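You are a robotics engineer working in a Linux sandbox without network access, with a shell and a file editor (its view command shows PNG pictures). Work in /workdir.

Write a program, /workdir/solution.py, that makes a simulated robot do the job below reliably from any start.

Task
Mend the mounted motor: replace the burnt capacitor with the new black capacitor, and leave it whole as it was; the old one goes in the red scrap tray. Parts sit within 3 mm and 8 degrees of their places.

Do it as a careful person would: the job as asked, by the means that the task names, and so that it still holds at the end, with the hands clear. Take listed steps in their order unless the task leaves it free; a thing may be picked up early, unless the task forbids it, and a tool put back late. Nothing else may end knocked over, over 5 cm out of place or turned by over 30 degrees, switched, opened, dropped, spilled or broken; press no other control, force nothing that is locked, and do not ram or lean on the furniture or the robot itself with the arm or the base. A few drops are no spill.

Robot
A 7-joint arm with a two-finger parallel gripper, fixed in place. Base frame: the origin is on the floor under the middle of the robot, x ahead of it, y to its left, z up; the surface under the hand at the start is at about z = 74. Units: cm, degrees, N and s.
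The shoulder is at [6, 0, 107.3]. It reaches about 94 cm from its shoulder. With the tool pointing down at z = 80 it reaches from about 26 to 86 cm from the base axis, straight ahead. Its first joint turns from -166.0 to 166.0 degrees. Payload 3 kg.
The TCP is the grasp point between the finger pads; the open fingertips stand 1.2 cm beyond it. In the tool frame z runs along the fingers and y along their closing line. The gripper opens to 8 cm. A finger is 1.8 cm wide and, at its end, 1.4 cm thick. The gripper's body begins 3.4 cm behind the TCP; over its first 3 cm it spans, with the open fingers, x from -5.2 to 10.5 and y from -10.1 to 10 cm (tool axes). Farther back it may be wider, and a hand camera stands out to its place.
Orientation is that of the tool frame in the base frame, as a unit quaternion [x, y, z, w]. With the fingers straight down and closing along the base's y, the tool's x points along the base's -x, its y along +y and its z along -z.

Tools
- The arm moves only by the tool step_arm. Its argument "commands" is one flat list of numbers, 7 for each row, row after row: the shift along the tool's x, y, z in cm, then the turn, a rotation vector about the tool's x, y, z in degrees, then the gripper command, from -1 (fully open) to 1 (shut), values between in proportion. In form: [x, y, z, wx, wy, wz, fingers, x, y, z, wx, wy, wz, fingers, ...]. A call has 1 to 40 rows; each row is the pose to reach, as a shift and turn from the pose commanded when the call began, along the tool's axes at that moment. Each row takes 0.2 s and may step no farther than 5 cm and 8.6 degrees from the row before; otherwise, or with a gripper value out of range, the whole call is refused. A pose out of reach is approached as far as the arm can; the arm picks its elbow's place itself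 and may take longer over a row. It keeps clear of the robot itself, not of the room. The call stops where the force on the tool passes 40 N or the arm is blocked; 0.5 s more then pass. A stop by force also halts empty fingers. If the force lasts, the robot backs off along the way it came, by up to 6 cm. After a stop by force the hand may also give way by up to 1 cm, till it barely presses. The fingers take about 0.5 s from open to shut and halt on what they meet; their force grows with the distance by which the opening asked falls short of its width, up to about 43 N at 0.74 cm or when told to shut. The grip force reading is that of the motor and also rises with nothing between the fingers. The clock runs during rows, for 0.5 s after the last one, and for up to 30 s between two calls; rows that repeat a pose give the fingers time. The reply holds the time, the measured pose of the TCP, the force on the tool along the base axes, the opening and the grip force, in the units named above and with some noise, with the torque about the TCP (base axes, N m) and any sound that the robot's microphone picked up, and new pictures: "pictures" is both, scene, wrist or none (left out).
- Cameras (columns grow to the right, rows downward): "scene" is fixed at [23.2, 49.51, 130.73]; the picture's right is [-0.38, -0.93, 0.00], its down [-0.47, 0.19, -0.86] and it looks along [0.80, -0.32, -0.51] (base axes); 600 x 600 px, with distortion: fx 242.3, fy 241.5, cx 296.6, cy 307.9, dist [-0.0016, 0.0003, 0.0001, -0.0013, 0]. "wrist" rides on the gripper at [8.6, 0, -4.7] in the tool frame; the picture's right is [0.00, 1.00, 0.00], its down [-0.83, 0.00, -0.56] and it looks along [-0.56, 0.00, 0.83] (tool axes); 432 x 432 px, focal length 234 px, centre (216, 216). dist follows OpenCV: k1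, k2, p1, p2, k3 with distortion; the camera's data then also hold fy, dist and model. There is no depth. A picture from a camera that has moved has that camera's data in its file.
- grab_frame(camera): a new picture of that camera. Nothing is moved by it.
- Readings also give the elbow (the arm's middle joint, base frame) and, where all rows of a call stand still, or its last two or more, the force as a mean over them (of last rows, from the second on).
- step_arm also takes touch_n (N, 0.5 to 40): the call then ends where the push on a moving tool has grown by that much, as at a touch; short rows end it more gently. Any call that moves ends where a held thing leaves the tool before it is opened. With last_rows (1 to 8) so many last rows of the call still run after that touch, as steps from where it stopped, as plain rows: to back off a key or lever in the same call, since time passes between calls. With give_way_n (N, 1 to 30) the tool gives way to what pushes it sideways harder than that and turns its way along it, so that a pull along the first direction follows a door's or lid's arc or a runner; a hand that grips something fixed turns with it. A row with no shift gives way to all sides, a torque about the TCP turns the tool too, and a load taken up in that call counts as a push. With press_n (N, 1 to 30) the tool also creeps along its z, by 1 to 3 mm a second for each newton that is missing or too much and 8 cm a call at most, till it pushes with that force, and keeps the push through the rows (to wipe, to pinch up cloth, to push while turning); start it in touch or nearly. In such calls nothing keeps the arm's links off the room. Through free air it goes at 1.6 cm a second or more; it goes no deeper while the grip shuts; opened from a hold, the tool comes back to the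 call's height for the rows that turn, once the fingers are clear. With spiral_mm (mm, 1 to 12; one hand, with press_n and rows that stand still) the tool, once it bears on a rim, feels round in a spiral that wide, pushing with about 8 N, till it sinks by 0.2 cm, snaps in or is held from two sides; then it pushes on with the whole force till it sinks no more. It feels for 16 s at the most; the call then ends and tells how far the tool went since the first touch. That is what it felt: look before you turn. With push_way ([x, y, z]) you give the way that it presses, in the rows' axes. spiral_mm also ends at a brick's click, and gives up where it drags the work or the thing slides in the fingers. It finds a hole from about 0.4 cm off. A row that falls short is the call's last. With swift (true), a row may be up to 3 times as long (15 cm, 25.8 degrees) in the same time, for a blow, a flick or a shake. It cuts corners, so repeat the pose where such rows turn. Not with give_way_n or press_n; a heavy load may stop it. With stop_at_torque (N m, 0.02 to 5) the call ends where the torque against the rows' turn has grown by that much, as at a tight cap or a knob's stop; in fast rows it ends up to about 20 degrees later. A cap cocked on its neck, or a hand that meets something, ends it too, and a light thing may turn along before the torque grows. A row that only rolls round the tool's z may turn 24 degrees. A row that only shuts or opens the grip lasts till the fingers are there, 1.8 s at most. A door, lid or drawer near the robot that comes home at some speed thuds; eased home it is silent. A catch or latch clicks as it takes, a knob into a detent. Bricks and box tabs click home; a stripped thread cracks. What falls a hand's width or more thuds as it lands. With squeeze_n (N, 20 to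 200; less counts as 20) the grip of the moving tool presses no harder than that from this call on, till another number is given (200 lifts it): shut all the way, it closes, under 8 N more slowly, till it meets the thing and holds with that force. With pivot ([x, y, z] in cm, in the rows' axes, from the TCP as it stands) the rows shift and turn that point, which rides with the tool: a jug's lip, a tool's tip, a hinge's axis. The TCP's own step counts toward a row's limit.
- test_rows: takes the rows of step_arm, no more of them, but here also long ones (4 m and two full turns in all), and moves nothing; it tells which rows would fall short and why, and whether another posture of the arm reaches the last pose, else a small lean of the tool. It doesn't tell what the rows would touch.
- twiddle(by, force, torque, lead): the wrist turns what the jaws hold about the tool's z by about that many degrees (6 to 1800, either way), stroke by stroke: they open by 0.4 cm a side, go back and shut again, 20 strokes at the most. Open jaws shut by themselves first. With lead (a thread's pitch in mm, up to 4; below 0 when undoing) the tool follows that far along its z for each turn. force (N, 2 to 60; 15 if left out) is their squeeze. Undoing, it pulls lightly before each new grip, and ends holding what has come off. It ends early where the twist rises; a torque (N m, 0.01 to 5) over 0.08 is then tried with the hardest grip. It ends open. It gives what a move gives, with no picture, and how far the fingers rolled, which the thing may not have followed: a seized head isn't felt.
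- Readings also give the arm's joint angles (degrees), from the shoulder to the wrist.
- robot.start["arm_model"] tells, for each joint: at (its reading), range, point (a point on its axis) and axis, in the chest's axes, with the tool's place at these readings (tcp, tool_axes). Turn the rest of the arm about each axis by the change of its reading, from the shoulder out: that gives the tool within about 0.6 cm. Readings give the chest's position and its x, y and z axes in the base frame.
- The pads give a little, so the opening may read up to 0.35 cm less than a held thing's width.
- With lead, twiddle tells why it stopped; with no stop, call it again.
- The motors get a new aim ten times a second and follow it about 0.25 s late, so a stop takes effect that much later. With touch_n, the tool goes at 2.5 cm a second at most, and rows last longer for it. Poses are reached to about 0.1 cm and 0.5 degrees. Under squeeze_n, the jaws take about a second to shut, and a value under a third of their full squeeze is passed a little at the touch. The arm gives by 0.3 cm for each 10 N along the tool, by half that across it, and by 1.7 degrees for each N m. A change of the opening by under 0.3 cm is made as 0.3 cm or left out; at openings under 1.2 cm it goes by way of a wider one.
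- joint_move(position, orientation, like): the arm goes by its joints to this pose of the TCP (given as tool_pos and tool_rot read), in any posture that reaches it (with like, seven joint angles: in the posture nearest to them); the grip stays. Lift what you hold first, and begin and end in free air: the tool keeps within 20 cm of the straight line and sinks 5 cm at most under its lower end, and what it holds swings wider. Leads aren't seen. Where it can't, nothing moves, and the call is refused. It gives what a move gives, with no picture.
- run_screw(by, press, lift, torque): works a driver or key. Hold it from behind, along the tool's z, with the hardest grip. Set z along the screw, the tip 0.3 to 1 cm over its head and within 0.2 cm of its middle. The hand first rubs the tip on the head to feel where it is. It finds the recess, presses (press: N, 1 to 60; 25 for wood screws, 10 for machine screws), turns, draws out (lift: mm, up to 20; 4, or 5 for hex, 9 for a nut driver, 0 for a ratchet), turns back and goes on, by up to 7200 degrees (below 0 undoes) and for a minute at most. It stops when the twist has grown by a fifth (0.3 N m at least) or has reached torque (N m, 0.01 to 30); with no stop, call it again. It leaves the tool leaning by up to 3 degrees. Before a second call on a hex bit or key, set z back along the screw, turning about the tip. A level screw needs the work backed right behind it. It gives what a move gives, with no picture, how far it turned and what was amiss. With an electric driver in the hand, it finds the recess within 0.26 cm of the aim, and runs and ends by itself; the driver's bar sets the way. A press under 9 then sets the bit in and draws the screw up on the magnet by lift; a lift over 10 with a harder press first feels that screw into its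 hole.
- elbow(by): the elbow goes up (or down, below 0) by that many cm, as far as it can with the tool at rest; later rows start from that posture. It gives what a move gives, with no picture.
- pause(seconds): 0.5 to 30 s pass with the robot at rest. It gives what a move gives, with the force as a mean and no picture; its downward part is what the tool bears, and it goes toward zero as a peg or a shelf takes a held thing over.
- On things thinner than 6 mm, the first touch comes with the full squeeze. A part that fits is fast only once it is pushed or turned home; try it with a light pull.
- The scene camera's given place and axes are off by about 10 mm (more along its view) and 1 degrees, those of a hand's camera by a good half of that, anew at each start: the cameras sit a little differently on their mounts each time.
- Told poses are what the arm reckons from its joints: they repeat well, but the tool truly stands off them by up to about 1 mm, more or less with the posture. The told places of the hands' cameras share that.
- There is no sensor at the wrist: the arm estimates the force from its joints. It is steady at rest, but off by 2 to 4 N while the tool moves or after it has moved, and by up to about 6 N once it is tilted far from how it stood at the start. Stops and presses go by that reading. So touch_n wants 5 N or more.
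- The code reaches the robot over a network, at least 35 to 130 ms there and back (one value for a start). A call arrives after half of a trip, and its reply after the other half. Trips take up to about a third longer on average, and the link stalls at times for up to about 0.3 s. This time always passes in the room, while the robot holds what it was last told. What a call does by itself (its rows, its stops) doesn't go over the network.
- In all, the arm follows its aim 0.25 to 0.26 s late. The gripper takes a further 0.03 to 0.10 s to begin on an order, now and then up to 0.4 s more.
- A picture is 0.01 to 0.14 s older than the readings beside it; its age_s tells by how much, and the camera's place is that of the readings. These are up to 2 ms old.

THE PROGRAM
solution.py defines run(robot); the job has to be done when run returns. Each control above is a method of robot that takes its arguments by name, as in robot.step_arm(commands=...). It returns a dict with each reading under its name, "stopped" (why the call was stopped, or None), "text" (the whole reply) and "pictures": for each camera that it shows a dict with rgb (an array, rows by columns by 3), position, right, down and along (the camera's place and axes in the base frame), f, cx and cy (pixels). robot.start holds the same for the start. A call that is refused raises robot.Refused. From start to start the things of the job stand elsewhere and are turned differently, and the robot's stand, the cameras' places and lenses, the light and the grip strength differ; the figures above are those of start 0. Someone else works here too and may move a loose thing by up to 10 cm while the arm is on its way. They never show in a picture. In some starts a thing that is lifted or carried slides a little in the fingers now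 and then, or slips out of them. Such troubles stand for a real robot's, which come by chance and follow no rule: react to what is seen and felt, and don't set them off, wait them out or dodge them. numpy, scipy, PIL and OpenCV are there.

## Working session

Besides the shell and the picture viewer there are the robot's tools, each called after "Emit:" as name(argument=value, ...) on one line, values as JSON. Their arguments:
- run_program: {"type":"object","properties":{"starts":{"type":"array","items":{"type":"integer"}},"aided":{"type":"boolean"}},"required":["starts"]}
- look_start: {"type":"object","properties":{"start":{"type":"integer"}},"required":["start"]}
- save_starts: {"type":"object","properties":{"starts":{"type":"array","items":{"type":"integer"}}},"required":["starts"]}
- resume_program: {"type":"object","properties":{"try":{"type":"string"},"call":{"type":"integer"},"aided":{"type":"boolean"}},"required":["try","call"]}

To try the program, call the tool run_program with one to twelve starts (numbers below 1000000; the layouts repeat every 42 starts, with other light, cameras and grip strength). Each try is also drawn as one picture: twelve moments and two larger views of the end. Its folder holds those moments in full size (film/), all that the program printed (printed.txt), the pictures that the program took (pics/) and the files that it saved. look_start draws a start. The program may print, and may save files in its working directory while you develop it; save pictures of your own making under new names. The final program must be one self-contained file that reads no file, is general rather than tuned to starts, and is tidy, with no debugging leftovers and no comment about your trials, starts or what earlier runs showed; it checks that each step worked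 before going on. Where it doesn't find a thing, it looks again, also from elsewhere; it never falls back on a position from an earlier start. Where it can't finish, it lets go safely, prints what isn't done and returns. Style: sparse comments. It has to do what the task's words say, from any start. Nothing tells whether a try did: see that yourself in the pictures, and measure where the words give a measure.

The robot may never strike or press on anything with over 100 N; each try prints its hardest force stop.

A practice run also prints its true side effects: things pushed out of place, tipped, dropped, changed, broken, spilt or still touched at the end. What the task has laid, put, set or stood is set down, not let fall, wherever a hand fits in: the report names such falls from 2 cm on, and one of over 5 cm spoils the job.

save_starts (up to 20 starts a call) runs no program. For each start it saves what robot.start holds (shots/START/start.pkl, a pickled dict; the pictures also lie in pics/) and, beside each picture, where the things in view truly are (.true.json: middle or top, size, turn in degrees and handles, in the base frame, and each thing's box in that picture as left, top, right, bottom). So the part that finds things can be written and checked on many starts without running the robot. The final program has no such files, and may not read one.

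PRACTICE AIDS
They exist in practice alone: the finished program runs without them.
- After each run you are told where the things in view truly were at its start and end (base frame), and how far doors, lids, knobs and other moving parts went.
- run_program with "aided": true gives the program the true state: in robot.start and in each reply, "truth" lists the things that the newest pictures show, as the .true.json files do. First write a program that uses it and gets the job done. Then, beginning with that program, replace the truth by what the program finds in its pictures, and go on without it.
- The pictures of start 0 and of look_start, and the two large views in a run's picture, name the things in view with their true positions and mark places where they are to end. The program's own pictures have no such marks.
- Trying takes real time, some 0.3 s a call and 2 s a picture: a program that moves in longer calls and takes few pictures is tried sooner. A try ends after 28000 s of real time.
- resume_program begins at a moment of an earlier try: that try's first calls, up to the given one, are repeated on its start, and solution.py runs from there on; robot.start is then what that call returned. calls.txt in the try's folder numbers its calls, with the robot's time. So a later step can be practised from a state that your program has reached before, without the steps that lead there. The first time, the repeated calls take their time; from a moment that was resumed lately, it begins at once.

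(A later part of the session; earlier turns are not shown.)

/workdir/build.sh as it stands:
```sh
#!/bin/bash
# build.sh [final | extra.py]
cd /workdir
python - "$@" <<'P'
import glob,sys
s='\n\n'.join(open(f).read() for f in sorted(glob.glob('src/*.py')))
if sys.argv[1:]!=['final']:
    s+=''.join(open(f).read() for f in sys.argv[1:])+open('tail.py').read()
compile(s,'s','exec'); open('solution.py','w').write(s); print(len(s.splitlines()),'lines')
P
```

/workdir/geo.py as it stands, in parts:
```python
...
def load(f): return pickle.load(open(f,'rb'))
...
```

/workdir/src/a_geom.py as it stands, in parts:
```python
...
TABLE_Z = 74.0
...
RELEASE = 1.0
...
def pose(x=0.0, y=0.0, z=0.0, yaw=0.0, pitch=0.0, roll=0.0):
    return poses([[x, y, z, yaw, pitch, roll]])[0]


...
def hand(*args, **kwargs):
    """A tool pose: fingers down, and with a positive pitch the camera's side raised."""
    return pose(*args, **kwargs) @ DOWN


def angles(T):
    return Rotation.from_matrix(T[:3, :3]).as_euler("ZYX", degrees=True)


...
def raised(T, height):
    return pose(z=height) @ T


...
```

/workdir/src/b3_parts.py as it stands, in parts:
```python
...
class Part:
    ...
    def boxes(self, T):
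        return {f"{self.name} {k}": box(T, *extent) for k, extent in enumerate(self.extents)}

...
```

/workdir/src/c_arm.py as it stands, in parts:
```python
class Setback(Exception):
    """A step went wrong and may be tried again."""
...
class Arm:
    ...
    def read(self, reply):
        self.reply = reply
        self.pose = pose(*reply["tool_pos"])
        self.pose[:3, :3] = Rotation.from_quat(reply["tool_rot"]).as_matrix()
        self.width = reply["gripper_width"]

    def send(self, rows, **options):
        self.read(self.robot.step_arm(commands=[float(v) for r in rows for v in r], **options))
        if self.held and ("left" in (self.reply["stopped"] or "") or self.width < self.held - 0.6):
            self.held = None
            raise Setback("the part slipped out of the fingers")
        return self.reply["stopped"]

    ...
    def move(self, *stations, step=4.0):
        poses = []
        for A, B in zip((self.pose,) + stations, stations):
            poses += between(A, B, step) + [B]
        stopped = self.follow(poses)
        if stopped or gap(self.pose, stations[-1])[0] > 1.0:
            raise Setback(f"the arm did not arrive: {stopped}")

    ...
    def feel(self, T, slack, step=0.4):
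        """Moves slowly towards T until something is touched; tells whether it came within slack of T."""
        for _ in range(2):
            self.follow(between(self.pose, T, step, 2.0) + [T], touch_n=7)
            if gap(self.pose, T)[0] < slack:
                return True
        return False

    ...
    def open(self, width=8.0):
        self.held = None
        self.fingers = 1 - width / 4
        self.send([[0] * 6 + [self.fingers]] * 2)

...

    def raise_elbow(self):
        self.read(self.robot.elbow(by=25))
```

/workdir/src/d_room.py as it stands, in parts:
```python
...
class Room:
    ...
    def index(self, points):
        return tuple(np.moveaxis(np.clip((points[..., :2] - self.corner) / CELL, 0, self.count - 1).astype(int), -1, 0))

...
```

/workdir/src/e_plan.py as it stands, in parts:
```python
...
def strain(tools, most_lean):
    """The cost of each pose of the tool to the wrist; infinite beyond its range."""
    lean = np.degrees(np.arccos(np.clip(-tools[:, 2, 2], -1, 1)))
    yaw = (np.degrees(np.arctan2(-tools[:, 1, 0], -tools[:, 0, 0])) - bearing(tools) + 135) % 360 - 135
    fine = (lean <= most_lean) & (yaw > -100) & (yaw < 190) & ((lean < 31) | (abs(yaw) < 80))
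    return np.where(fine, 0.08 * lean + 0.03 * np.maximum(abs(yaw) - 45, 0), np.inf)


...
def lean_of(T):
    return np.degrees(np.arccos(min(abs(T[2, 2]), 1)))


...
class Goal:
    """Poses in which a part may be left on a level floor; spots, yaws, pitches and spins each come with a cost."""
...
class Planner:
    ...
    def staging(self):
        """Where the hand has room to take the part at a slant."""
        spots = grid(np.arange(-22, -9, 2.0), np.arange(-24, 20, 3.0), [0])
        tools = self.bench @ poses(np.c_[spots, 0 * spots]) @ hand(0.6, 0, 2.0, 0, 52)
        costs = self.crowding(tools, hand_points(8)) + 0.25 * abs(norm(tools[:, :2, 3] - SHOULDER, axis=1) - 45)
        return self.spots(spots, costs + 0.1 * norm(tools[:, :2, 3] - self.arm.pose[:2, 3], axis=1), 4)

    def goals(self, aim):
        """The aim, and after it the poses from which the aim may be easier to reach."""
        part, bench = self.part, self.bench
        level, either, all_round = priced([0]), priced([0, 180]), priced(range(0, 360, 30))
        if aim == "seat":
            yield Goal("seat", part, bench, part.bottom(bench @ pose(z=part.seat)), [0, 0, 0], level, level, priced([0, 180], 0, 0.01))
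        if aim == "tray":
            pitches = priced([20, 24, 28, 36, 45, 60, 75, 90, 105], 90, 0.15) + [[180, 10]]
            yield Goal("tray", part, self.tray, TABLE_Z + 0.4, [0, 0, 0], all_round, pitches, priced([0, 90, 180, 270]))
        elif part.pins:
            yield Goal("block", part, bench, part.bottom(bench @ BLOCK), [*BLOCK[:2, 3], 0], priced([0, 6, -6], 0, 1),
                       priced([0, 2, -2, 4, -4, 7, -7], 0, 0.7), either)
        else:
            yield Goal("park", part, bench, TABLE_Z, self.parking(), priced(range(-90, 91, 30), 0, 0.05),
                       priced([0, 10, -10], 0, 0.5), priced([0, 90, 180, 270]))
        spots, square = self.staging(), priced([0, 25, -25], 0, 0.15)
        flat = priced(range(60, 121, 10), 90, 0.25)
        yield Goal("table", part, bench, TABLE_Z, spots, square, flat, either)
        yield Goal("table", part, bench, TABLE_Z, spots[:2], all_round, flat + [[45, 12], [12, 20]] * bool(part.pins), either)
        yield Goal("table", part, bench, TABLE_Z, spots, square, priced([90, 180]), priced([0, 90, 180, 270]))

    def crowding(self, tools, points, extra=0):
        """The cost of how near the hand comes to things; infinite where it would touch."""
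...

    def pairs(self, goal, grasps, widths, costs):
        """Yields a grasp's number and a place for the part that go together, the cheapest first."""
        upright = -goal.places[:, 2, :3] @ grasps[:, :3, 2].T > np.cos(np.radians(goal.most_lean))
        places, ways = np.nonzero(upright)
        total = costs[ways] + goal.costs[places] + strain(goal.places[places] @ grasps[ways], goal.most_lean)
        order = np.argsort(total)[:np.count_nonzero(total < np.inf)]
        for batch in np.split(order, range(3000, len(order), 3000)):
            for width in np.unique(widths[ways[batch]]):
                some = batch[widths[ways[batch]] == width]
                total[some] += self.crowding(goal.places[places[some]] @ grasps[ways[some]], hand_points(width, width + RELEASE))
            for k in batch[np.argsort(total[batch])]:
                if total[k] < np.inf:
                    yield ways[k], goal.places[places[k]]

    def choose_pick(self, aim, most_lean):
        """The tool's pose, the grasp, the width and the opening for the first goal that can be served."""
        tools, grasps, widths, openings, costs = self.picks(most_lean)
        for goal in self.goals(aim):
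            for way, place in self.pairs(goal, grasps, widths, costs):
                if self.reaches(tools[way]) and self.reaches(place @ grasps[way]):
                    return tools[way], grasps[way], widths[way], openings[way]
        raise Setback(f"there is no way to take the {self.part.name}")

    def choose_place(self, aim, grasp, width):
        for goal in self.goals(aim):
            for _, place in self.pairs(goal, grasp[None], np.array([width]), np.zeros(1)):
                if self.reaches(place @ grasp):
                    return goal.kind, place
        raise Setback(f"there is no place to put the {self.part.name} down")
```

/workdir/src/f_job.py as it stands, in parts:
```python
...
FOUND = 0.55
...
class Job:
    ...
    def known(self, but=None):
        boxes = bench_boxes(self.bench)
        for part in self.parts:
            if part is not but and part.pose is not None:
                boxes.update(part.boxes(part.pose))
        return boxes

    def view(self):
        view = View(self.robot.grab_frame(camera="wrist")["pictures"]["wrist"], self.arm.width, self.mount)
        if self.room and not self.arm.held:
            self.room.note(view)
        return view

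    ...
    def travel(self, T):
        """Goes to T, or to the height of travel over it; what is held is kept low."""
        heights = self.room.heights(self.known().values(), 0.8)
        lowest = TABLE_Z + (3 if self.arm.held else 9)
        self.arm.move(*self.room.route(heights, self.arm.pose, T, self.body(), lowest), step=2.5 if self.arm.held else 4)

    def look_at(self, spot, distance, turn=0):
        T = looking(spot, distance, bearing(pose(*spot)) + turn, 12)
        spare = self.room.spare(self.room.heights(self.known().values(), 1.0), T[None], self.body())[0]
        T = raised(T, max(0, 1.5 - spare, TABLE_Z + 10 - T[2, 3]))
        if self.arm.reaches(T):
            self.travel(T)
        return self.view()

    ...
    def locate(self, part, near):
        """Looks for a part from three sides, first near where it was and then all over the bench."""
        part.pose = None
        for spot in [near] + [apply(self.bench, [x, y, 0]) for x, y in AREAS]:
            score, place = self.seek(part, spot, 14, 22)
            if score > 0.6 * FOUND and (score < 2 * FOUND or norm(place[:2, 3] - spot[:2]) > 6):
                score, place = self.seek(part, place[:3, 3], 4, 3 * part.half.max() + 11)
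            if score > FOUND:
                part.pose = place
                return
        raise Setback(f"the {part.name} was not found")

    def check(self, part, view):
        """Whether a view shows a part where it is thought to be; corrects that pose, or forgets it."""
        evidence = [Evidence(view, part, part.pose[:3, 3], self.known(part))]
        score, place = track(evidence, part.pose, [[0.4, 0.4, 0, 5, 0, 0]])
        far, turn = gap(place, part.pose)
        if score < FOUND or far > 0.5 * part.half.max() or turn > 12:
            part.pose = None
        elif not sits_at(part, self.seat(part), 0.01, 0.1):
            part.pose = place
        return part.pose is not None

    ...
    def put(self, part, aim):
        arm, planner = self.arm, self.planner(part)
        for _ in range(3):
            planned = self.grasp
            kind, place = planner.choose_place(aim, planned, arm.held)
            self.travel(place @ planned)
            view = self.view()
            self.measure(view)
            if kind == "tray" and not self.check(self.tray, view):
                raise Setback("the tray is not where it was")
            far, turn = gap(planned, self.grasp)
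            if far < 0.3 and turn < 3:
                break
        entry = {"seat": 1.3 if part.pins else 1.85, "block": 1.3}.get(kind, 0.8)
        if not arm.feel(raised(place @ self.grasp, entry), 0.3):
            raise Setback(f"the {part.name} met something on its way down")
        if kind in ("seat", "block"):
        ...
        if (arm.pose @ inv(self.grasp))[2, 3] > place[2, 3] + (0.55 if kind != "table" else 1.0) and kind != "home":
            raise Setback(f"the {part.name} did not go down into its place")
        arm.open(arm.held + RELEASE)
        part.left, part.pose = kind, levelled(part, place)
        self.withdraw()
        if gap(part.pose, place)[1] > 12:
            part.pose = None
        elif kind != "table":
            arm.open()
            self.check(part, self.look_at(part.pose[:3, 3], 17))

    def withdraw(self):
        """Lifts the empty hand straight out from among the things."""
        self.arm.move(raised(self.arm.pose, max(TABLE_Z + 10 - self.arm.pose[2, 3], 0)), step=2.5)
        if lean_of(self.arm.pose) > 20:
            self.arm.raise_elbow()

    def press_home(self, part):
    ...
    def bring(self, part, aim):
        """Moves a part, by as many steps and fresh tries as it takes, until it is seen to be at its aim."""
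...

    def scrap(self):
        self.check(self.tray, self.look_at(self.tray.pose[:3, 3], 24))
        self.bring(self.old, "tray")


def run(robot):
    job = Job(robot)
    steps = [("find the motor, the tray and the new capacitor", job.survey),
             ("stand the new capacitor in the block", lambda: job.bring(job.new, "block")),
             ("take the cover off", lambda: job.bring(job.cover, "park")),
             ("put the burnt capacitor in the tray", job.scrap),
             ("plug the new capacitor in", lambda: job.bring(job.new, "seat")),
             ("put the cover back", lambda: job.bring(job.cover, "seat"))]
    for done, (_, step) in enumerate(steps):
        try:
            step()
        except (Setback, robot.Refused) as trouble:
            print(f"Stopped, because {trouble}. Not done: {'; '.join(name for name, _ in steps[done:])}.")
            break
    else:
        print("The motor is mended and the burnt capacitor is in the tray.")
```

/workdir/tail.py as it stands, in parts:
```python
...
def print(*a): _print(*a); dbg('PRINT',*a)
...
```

```bash
cd /workdir; wc -l src/*.py; cut -c1-200 runs/014_start8/log.txt
```

```text
  103 src/a_geom.py
   75 src/b2_bench.py
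  271 src/b3_parts.py
   65 src/b_view.py
  103 src/c_arm.py
   76 src/d_room.py
  184 src/e_plan.py
  289 src/f_job.py
 1166 total
   0.0 plate 0.56 (60.00 23.00 74.00|3.1 0.0 0.0) v 0
   3.5 plate 0.74 (61.00 23.00 74.00|2.7 0.0 0.0) v 1
   5.5 plate 0.82 (60.00 23.00 74.00|3.1 0.0 0.0) v 2
  17.9 calib (0.74 0.16 -0.08|0.5 -0.0 -0.4) (60.57 24.02 74.02|0.1 0.0 0.0) 136 [('grey capacitor cover', [60.7, 24.0, 77.2], -90.0)]
  17.9 search tray 1.33 (-4.21 13.36 1.48|yaw 88.4 tilt 0.0 roll 0.0) ERR -0.25 0.07 1.10 tilt 0.0 v 7 cpu 3.8
  17.9 search new capacitor 2.25 (-8.88 -1.26 0.98|yaw -149.9 tilt 90.0 roll 0.0) ERR -0.09 0.01 0.00 tilt 0.0 v 7 cpu 9.0
  17.9 PICK new capacitor block hand (-8.88 -1.26 1.60|30.1 -0.0 -0.0) off [0.62 0.   0.  ] w 3.8 5.6 refused 0 cpu 0.5
  36.0   track new capacitor 2.50 (-8.95 -1.28 0.98|yaw -149.6 tilt 90.0 roll 0.0) d 0.07 0.3 ERR -0.16 -0.01 0.00 tilt 0.0 v 8
  37.6   track new capacitor 2.33 (-8.88 -1.29 0.98|yaw -149.5 tilt 90.0 roll 0.0) d 0.07 0.2 ERR -0.09 -0.01 0.00 tilt 0.0 v 9
  40.1   feel True left 0.09 (-8.94 -1.24 1.65|30.3 0.0 -0.1) [-1.8, 2.0, -2.8]  
  44.5   shut 3.74 [37.9, 30.6, -9.2, 132.3, 16.1, 18.1, -16.2]
  45.9 PLACE new capacitor table (-20.00 -3.00 0.98|yaw -180.0 tilt 90.0 roll 0.0) hand (-19.94 -2.94 1.61|0.0 -0.0 -0.0) cpu 0.1
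  48.4   carried (-19.88 -2.94 2.96|0.1 -0.1 -0.1) bottom 1.3
  48.4   track new capacitor 1.77 (-19.79 -3.04 2.22|yaw -179.9 tilt 90.0 roll 0.1) d 0.23 0.0 ERR 0.04 -0.06 -0.06 tilt 0.0 v 10
  50.0   feel True left 0.04 (-20.14 -2.91 2.53|-0.4 -0.1 -0.1) [-2.4, 1.1, -1.8]  
  51.9   feel True left 0.61 (-20.18 -2.92 1.61|0.1 0.0 0.0) [-1.8, 1.2, -0.6] 7: the force on the tool changed by as much as was asked; th 
  54.5 PICK new capacitor block hand (-19.07 -3.00 1.60|-0.0 52.0 -0.0) off [0.62 0.   0.93] w 3.8 5.6 refused 0 cpu 0.2
  59.8   track new capacitor 1.20 (-20.25 -2.96 0.98|yaw 178.9 tilt 90.0 roll 0.0) d 0.25 1.1 ERR -0.22 0.03 0.00 tilt 0.0 v 11
  61.4   track new capacitor 1.41 (-20.19 -2.98 0.98|yaw -179.5 tilt 90.0 roll 0.0) d 0.06 1.6 ERR -0.15 0.00 0.00 tilt 0.0 v 12
  64.0   feel True left 0.06 (-19.22 -2.92 1.61|0.7 52.0 0.2) [-1.6, 0.1, -0.1]  
  65.4   shut 3.81 [42.6, 41.9, -19.7, 114.2, 29.5, 80.4, 0.7]
  66.7 PLACE new capacitor block (-3.00 -12.50 2.60|yaw 180.0 tilt 0.0 roll 0.0) hand (-3.64 -12.48 3.58|-0.0 -38.0 -0.0) cpu 0.0
  71.5   carried (-3.67 -12.48 5.18|0.1 -37.9 -0.3) bottom 1.8
  71.5   track new capacitor 1.94 (-3.08 -12.56 4.21|yaw 179.9 tilt 0.0 roll 0.3) d 0.04 0.0 ERR -0.08 -0.05 -0.11 tilt -1.0 v 13
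  72.9   feel True left 0.05 (-3.67 -12.48 4.90|0.0 -37.9 -0.4) [-4.2, -0.3, -2.0]  
  72.9   track new capacitor 1.95 (-3.06 -12.55 3.95|yaw 180.0 tilt 0.0 roll 0.3) d 0.00 0.0 ERR -0.06 -0.04 -0.08 tilt -1.0 v 14
  79.1   feel True left 0.63 (-3.66 -12.51 3.48|-0.1 -37.9 -0.1) [-4.3, 1.6, -1.8] 11: the force on the tool changed by as much as was asked; t 
  88.7   track new capacitor 1.51 (-3.15 -12.59 2.60|yaw -179.8 tilt 0.0 roll 0.0) d 0.17 0.2 ERR -0.15 0.02 0.07 tilt 0.0 v 15
  88.7 PICK cover park hand (0.00 0.00 4.09|0.0 0.0 0.0) off [0.   0.   0.94] w 5.6 7.3999999999999995 refused 0 cpu 0.5
  94.3   track cover 0.90 (-0.04 0.00 3.15|yaw -0.1 tilt 0.0 roll 0.0) d 0.04 0.1 ERR -0.16 0.02 -0.03 tilt 0.0 v 16
  95.9   track cover 0.84 (-0.04 0.00 3.15|yaw 0.4 tilt 0.0 roll 0.0) d 0.04 0.4 ERR -0.17 0.02 -0.03 tilt 0.0 v 17
  98.8   feel True left 0.05 (-0.04 -0.02 4.07|0.1 -0.1 -0.1) [-2.9, 0.9, 0.1]  
 100.6   shut 5.57 [73.5, 53.3, -51.2, 111.3, 59.1, 46.7, -12.2]
 102.4   heard pop
 102.4 PLACE cover park (-9.50 3.00 2.33|yaw 90.0 tilt 0.0 roll 0.0) hand (-9.57 2.96 3.29|90.0 0.0 0.0) cpu 0.3
 106.8   carried (-9.55 2.93 8.89|89.7 0.2 -0.0) bottom 5.6
 106.8   track cover 1.24 (-9.52 2.91 7.87|yaw 89.9 tilt 0.0 roll 0.2) d 0.03 0.0 ERR -0.05 -0.09 -0.01 tilt 0.0 v 18
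 110.3   feel True left 0.07 (-9.60 2.93 4.08|90.2 0.2 0.0) [-2.9, 1.6, -1.3]  
 112.4   feel True left 0.70 (-9.63 3.04 3.32|90.2 0.2 0.0) [-2.7, 0.4, -2.3] 7: the force on the tool changed by as much as was asked; th 
 119.3   track cover 1.19 (-9.70 3.05 2.33|yaw 90.5 tilt 0.0 roll 0.0) d 0.21 0.5 ERR -0.13 0.05 0.05 tilt 0.0 v 19
 121.8   track tray 1.10 (-4.15 13.23 1.48|yaw 88.7 tilt 0.0 roll 0.0) d 0.14 0.3 ERR -0.20 -0.06 1.10 tilt 0.0 v 20
 121.8 PICK burnt capacitor tray hand (0.00 0.00 4.33|0.0 0.0 0.0) off [0.   0.   0.93] w 3.8 5.6 refused 0 cpu 0.2
 127.3   track burnt capacitor 0.97 (-0.07 0.01 3.40|yaw 0.2 tilt 0.0 roll 0.0) d 0.07 0.2 ERR -0.20 0.02 -0.03 tilt 0.0 v 21
 129.0   track burnt capacitor 1.01 (-0.13 0.04 3.40|yaw 0.3 tilt 0.0 roll 0.0) d 0.14 0.3 ERR -0.26 0.05 -0.03 tilt 0.0 v 22
 131.6   feel True left 0.07 (0.05 0.01 4.39|-0.3 0.1 -0.0) [-1.4, 0.2, -0.2]  
 135.9   shut 3.81 [74.4, 53.8, -52.3, 111.6, 60.6, 47.0, -13.0]
 137.7   heard pop
 137.7 PLACE burnt capacitor tray (-4.15 13.23 2.61|yaw -1.3 tilt 24.0 roll 0.0) hand (-3.76 13.28 3.42|-1.3 24.0 0.0) cpu 0.0
 140.4   carried (-3.74 13.33 6.82|-1.5 24.2 -0.4) bottom 3.8
 140.4   track burnt capacitor 1.09 (-4.09 13.20 5.85|yaw -1.3 tilt 24.3 roll -0.4) d 0.18 0.0 ERR -0.12 -0.09 -0.14 tilt -0.7 v 23
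 140.4   track tray 0.65 (-4.19 13.24 1.48|yaw 88.2 tilt 0.0 roll 0.0) d 0.04 0.5 ERR -0.24 -0.05 1.10 tilt 0.0 v 23
 143.4   feel True left 0.08 (-3.76 13.29 4.42|-1.2 23.8 0.4) [-2.4, 1.4, -2.2]  
 145.5   feel True left 0.54 (-3.77 13.21 3.42|-1.3 24.2 -0.0) [-1.7, 1.0, 0.4] 8: the force on the tool changed by as much as was asked; th 
 157.9 search burnt capacitor 0.74 (-2.82 13.22 1.38|yaw 178.9 tilt 90.0 roll 0.0) ERR -0.11 0.05 0.00 tilt -0.0 v 26 cpu 9.1
 176.8 search burnt capacitor 0.77 (-2.79 13.23 1.38|yaw 179.5 tilt 90.0 roll 0.0) ERR -0.09 0.05 0.00 tilt -0.0 v 29 cpu 8.2
 176.8 PICK new capacitor seat hand (-3.15 -12.59 3.53|0.2 0.0 0.0) off [0.   0.   0.93] w 3.8 5.6 refused 0 cpu 0.1
 190.6   track new capacitor 2.23 (-3.14 -12.54 2.60|yaw 179.9 tilt 0.0 roll 0.0) d 0.05 0.3 ERR -0.14 0.07 0.07 tilt 0.0 v 30
 192.1   track new capacitor 2.26 (-3.16 -12.57 2.60|yaw 179.4 tilt 0.0 roll 0.0) d 0.03 0.5 ERR -0.17 0.05 0.07 tilt 0.0 v 31
 194.7   feel True left 0.09 (-3.24 -12.53 3.49|-0.7 0.2 -0.1) [0.8, 1.4, -0.5]  
 197.1   shut 3.81 [38.6, 31.5, -22.7, 128.8, 28.9, 24.6, -7.1]
 198.9 PLACE new capacitor seat (0.00 0.00 3.40|yaw 180.0 tilt 0.0 roll 0.0) hand (-0.01 0.01 4.34|-0.0 0.0 0.0) cpu 0.0
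 201.5   carried (-0.01 -0.04 6.23|-0.2 -0.2 0.0) bottom 2.9
 201.5   track new capacitor 1.49 (-0.09 -0.10 5.36|yaw 179.8 tilt 0.0 roll 0.0) d 0.08 0.0 ERR -0.31 0.02 0.03 tilt -1.0 v 32
 203.2   feel True left 0.08 (0.05 0.06 5.64|0.4 -0.2 -0.0) [-2.3, -0.3, -2.0]  
 203.2   track new capacitor 1.75 (0.12 -0.05 4.70|yaw -179.7 tilt 1.1 roll 0.0) d 0.16 0.6 ERR -0.09 -0.03 -0.02 tilt 0.1 v 33
 210.7   press (28, 3) {'spiral_mm': 3} True (-0.08 0.11 4.33|-0.4 1.5 0.1) [-4.3, 0.1, -0.6] 3: it sank and bears again, or is held from two sides; the c snap
 216.7   track new capacitor 0.86 (-0.05 -0.02 3.40|yaw -178.9 tilt 0.0 roll 0.0) d 0.05 1.1 ERR -0.17 -0.01 -0.03 tilt 0.0 v 34
 216.7 PICK cover seat hand (-9.70 3.05 3.27|90.5 0.0 0.0) off [0.   0.   0.94] w 5.6 7.3999999999999995 refused 0 cpu 0.3
 223.1   track cover 1.50 (-9.64 3.06 2.33|yaw 89.9 tilt 0.0 roll 0.0) d 0.06 0.6 ERR -0.07 0.06 0.05 tilt 0.0 v 35
 224.8   track cover 1.48 (-9.65 3.05 2.33|yaw 90.0 tilt 0.0 roll 0.0) d 0.01 0.1 ERR -0.08 0.05 0.05 tilt 0.0 v 36
 227.7   feel True left 0.08 (-9.67 2.98 3.25|89.9 0.1 0.2) [-1.6, 0.0, -1.7]  
 232.1   shut 5.61 [37.1, 28.8, -5.1, 130.6, 7.0, 21.2, -63.9]
 233.5 PLACE cover seat (0.00 0.00 3.15|yaw 0.0 tilt 0.0 roll 0.0) hand (0.04 0.04 4.16|0.0 0.0 0.0) cpu 0.0
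 237.8   carried (0.13 0.07 8.89|0.2 0.1 0.0) bottom 5.5
 237.8   track cover 0.86 (0.10 -0.02 7.91|yaw 0.3 tilt 0.0 roll -0.0) d 0.07 0.0 ERR -0.13 -0.00 -0.07 tilt 0.0 v 37
 240.6   feel True left 0.02 (-0.02 0.03 6.01|-0.2 0.1 -0.0) [-0.8, 0.0, -2.4]  
 240.6   track cover 0.63 (-0.02 -0.08 4.99|yaw -0.2 tilt 0.0 roll -0.0) d 0.03 0.0 ERR -0.14 -0.07 -0.09 tilt 0.0 v 38
 249.0   press (28, 3) {'spiral_mm': 3} True (0.02 0.08 4.11|0.0 -0.5 -0.0) [-2.9, -0.8, -0.7] 3: it sank and bears again, or is held from two sides; the c snap
 255.0   track cover 0.88 (0.01 -0.01 3.15|yaw 0.0 tilt 0.0 roll 0.0) d 0.02 0.0 ERR -0.11 0.00 -0.03 tilt 0.0 v 39
 255.0 PRINT The motor is mended and the burnt capacitor is in the tray.
 255.0 END cpu 49
```

View /workdir/runs/014_start8/film.png

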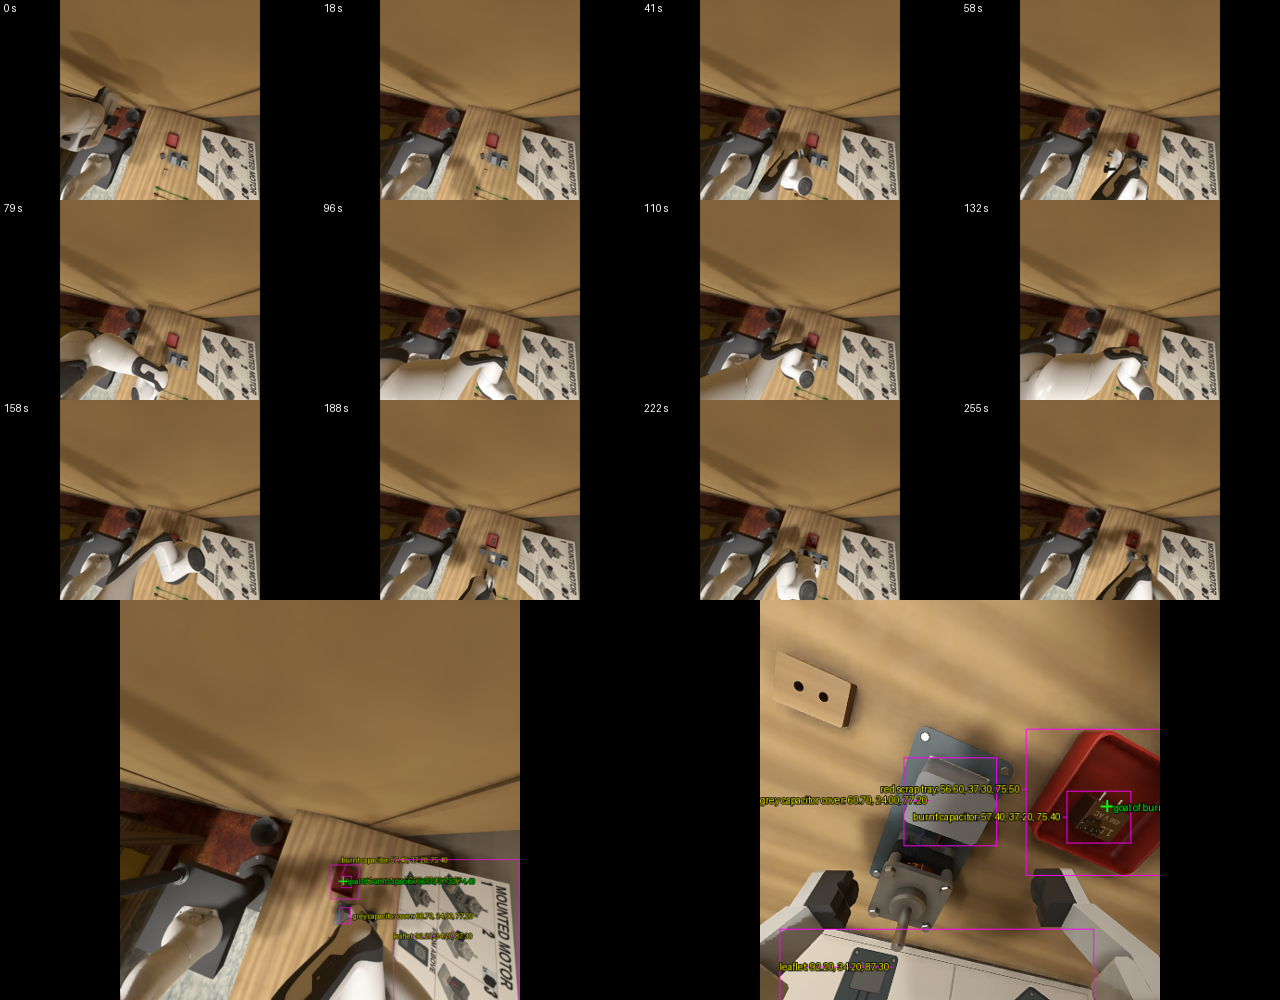

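```bash
cd /workdir; python - <<'E'
s=open('src/c_arm.py').read()
s=s.replace('''        self.read(self.robot.step_arm(commands=[float(v) for r in rows for v in r], **options))
''','''        try:
            self.read(self.robot.step_arm(commands=[float(v) for r in rows for v in r], **options))
        except self.robot.Refused as refusal:
            raise Setback(f"a move was refused ({refusal})")
''')
s=s.replace('''    def raise_elbow(self):
        self.read(self.robot.elbow(by=25))
''','''    def raise_elbow(self):
        """Brings the elbow back over the arm if it has swung aside."""
        if abs(self.reply["joint angles"][2]) > 20:
            self.read(self.robot.elbow(by=25))
''')
open('src/c_arm.py','w').write(s)

s=open('src/e_plan.py').read()
s=s.replace("def pairs(self, goal, grasps, widths, costs):","def pairs(self, goal, tools, grasps, widths, costs):")
s=s.replace('''        total = costs[ways] + goal.costs[places] + strain(goal.places[places] @ grasps[ways], goal.most_lean)
''','''        ends = goal.places[places] @ grasps[ways]
        turn = norm(ends[:, :3, 1] - tools[ways, :3, 1], axis=1)
        total = costs[ways] + goal.costs[places] + strain(ends, goal.most_lean) + 3 * turn
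''').replace("self.crowding(goal.places[places[some]] @ grasps[ways[some]], hand","self.crowding(ends[some], hand")
s=s.replace("self.pairs(goal, grasps, widths, costs)","self.pairs(goal, tools, grasps, widths, costs)").replace("self.pairs(goal, grasp[None],","self.pairs(goal, self.arm.pose[None], grasp[None],")
s=s.replace("np.arange(-22, -9, 2.0)","np.arange(-19, -8, 2.0)")
open('src/e_plan.py','w').write(s)

s=open('src/f_job.py').read()
s=s.replace('''                boxes.update(part.boxes(part.pose))
        return boxes
''','''                boxes.update(part.boxes(part.pose))
        if self.arm.held and but not in (None, self.load):
            boxes.update(self.load.boxes(self.arm.pose @ inv(self.grasp)))
        return boxes
''')
s=s.replace('''step=2.5 if self.arm.held else 4)
''','''step=2.5 if self.arm.held else 4)
        if not self.arm.held and lean_of(T) < 20:
            self.arm.raise_elbow()
''')
s=s.replace('''        if lean_of(self.arm.pose) > 20:
            self.arm.raise_elbow()
''','')
s=s.replace('''            arm.open()
            self.check(part, self.look_at(part.pose[:3, 3], 17))
''','''            arm.open()
            self.travel(hand(*place[:2, 3], TABLE_Z + 10, angles(self.bench)[0]))
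            self.check(part, self.view())
''')
s=s.replace("def check(self, part, view):","def check(self, part, view, least=FOUND):").replace("if score < FOUND or far > 0.5","if score < least or far > 0.5").replace("not self.check(self.tray, view)","not self.check(self.tray, view, 0.5 * FOUND)")
s=s.replace("(score < 2 * FOUND or norm","(score < 1.3 * FOUND or norm")
a=s.index('    def scrap(self)')
s=s[:a]+'''    def scrap(self):
        self.check(self.tray, self.look_at(self.tray.pose[:3, 3], 24))
        self.bring(self.old, "tray")

    def inspect(self):
        self.check(self.old, self.look_at(self.old.pose[:3, 3], 20), 0.5 * FOUND)
        self.bring(self.old, "tray")
        self.travel(self.bench @ hand(z=10))
        self.check(self.cover, self.view())
        self.bring(self.cover, "seat")

    def leave(self):
        """Sets down what is still held, and takes the hand clear."""
        arm = self.arm
        if arm.held:
            with suppress(Setback):
                self.put(self.load, None)
        if arm.held:
            with suppress(Setback):
                arm.feel(raised(arm.pose, TABLE_Z - arm.pose[2, 3]), 99)
                arm.open(arm.held + RELEASE)
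        with suppress(Setback):
            arm.move(raised(arm.pose, max(TABLE_Z + 20 - arm.pose[2, 3], 0)))


def run(robot):
    job = Job(robot)
    steps = [("find the motor, the tray and the new capacitor", job.survey),
             ("stand the new capacitor in the block", lambda: job.bring(job.new, "block")),
             ("take the cover off", lambda: job.bring(job.cover, "park")),
             ("put the burnt capacitor in the tray", job.scrap),
             ("plug the new capacitor in", lambda: job.bring(job.new, "seat")),
             ("put the cover back", lambda: job.bring(job.cover, "seat")),
             ("look the work over", job.inspect)]
    report = "The motor is mended and the burnt capacitor is in the tray."
    for done, (_, step) in enumerate(steps):
        try:
            step()
        except (Setback, robot.Refused) as trouble:
            report = f"Stopped, because {trouble}. Not done: {'; '.join(name for name, _ in steps[done:])}."
            break
    job.leave()
    print(report)
'''
open('src/f_job.py','w').write(s)
s=open('src/a_geom.py').read()
s="from contextlib import suppress\n\n"+s
open('src/a_geom.py','w').write(s)
s=open('src/e_plan.py').read()
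s=s.replace("        elif part.pins:\n","        elif aim and part.pins:\n").replace('''        else:
            yield Goal("park"''','''        elif aim:
            yield Goal("park"''')
open('src/e_plan.py','w').write(s)
E
cat > sl.sh <<'E'
#!/bin/bash
# short log: only the notable lines
for d in "$@"; do echo "== $d"; grep -E "calib|search|PICK|PLACE|PRINT|STOP|press|CRASH|END|feel False|Error|line " runs/$d/log.txt | sed -E 's/ cpu [0-9.]+$//; s/ refused 0//; s/: it sank and bears again.*the c//; s/capacitor/c/g' | cut -c1-${W:-150}; done
E
chmod +x sl.sh; ./build.sh
```

```text
1280 lines
```

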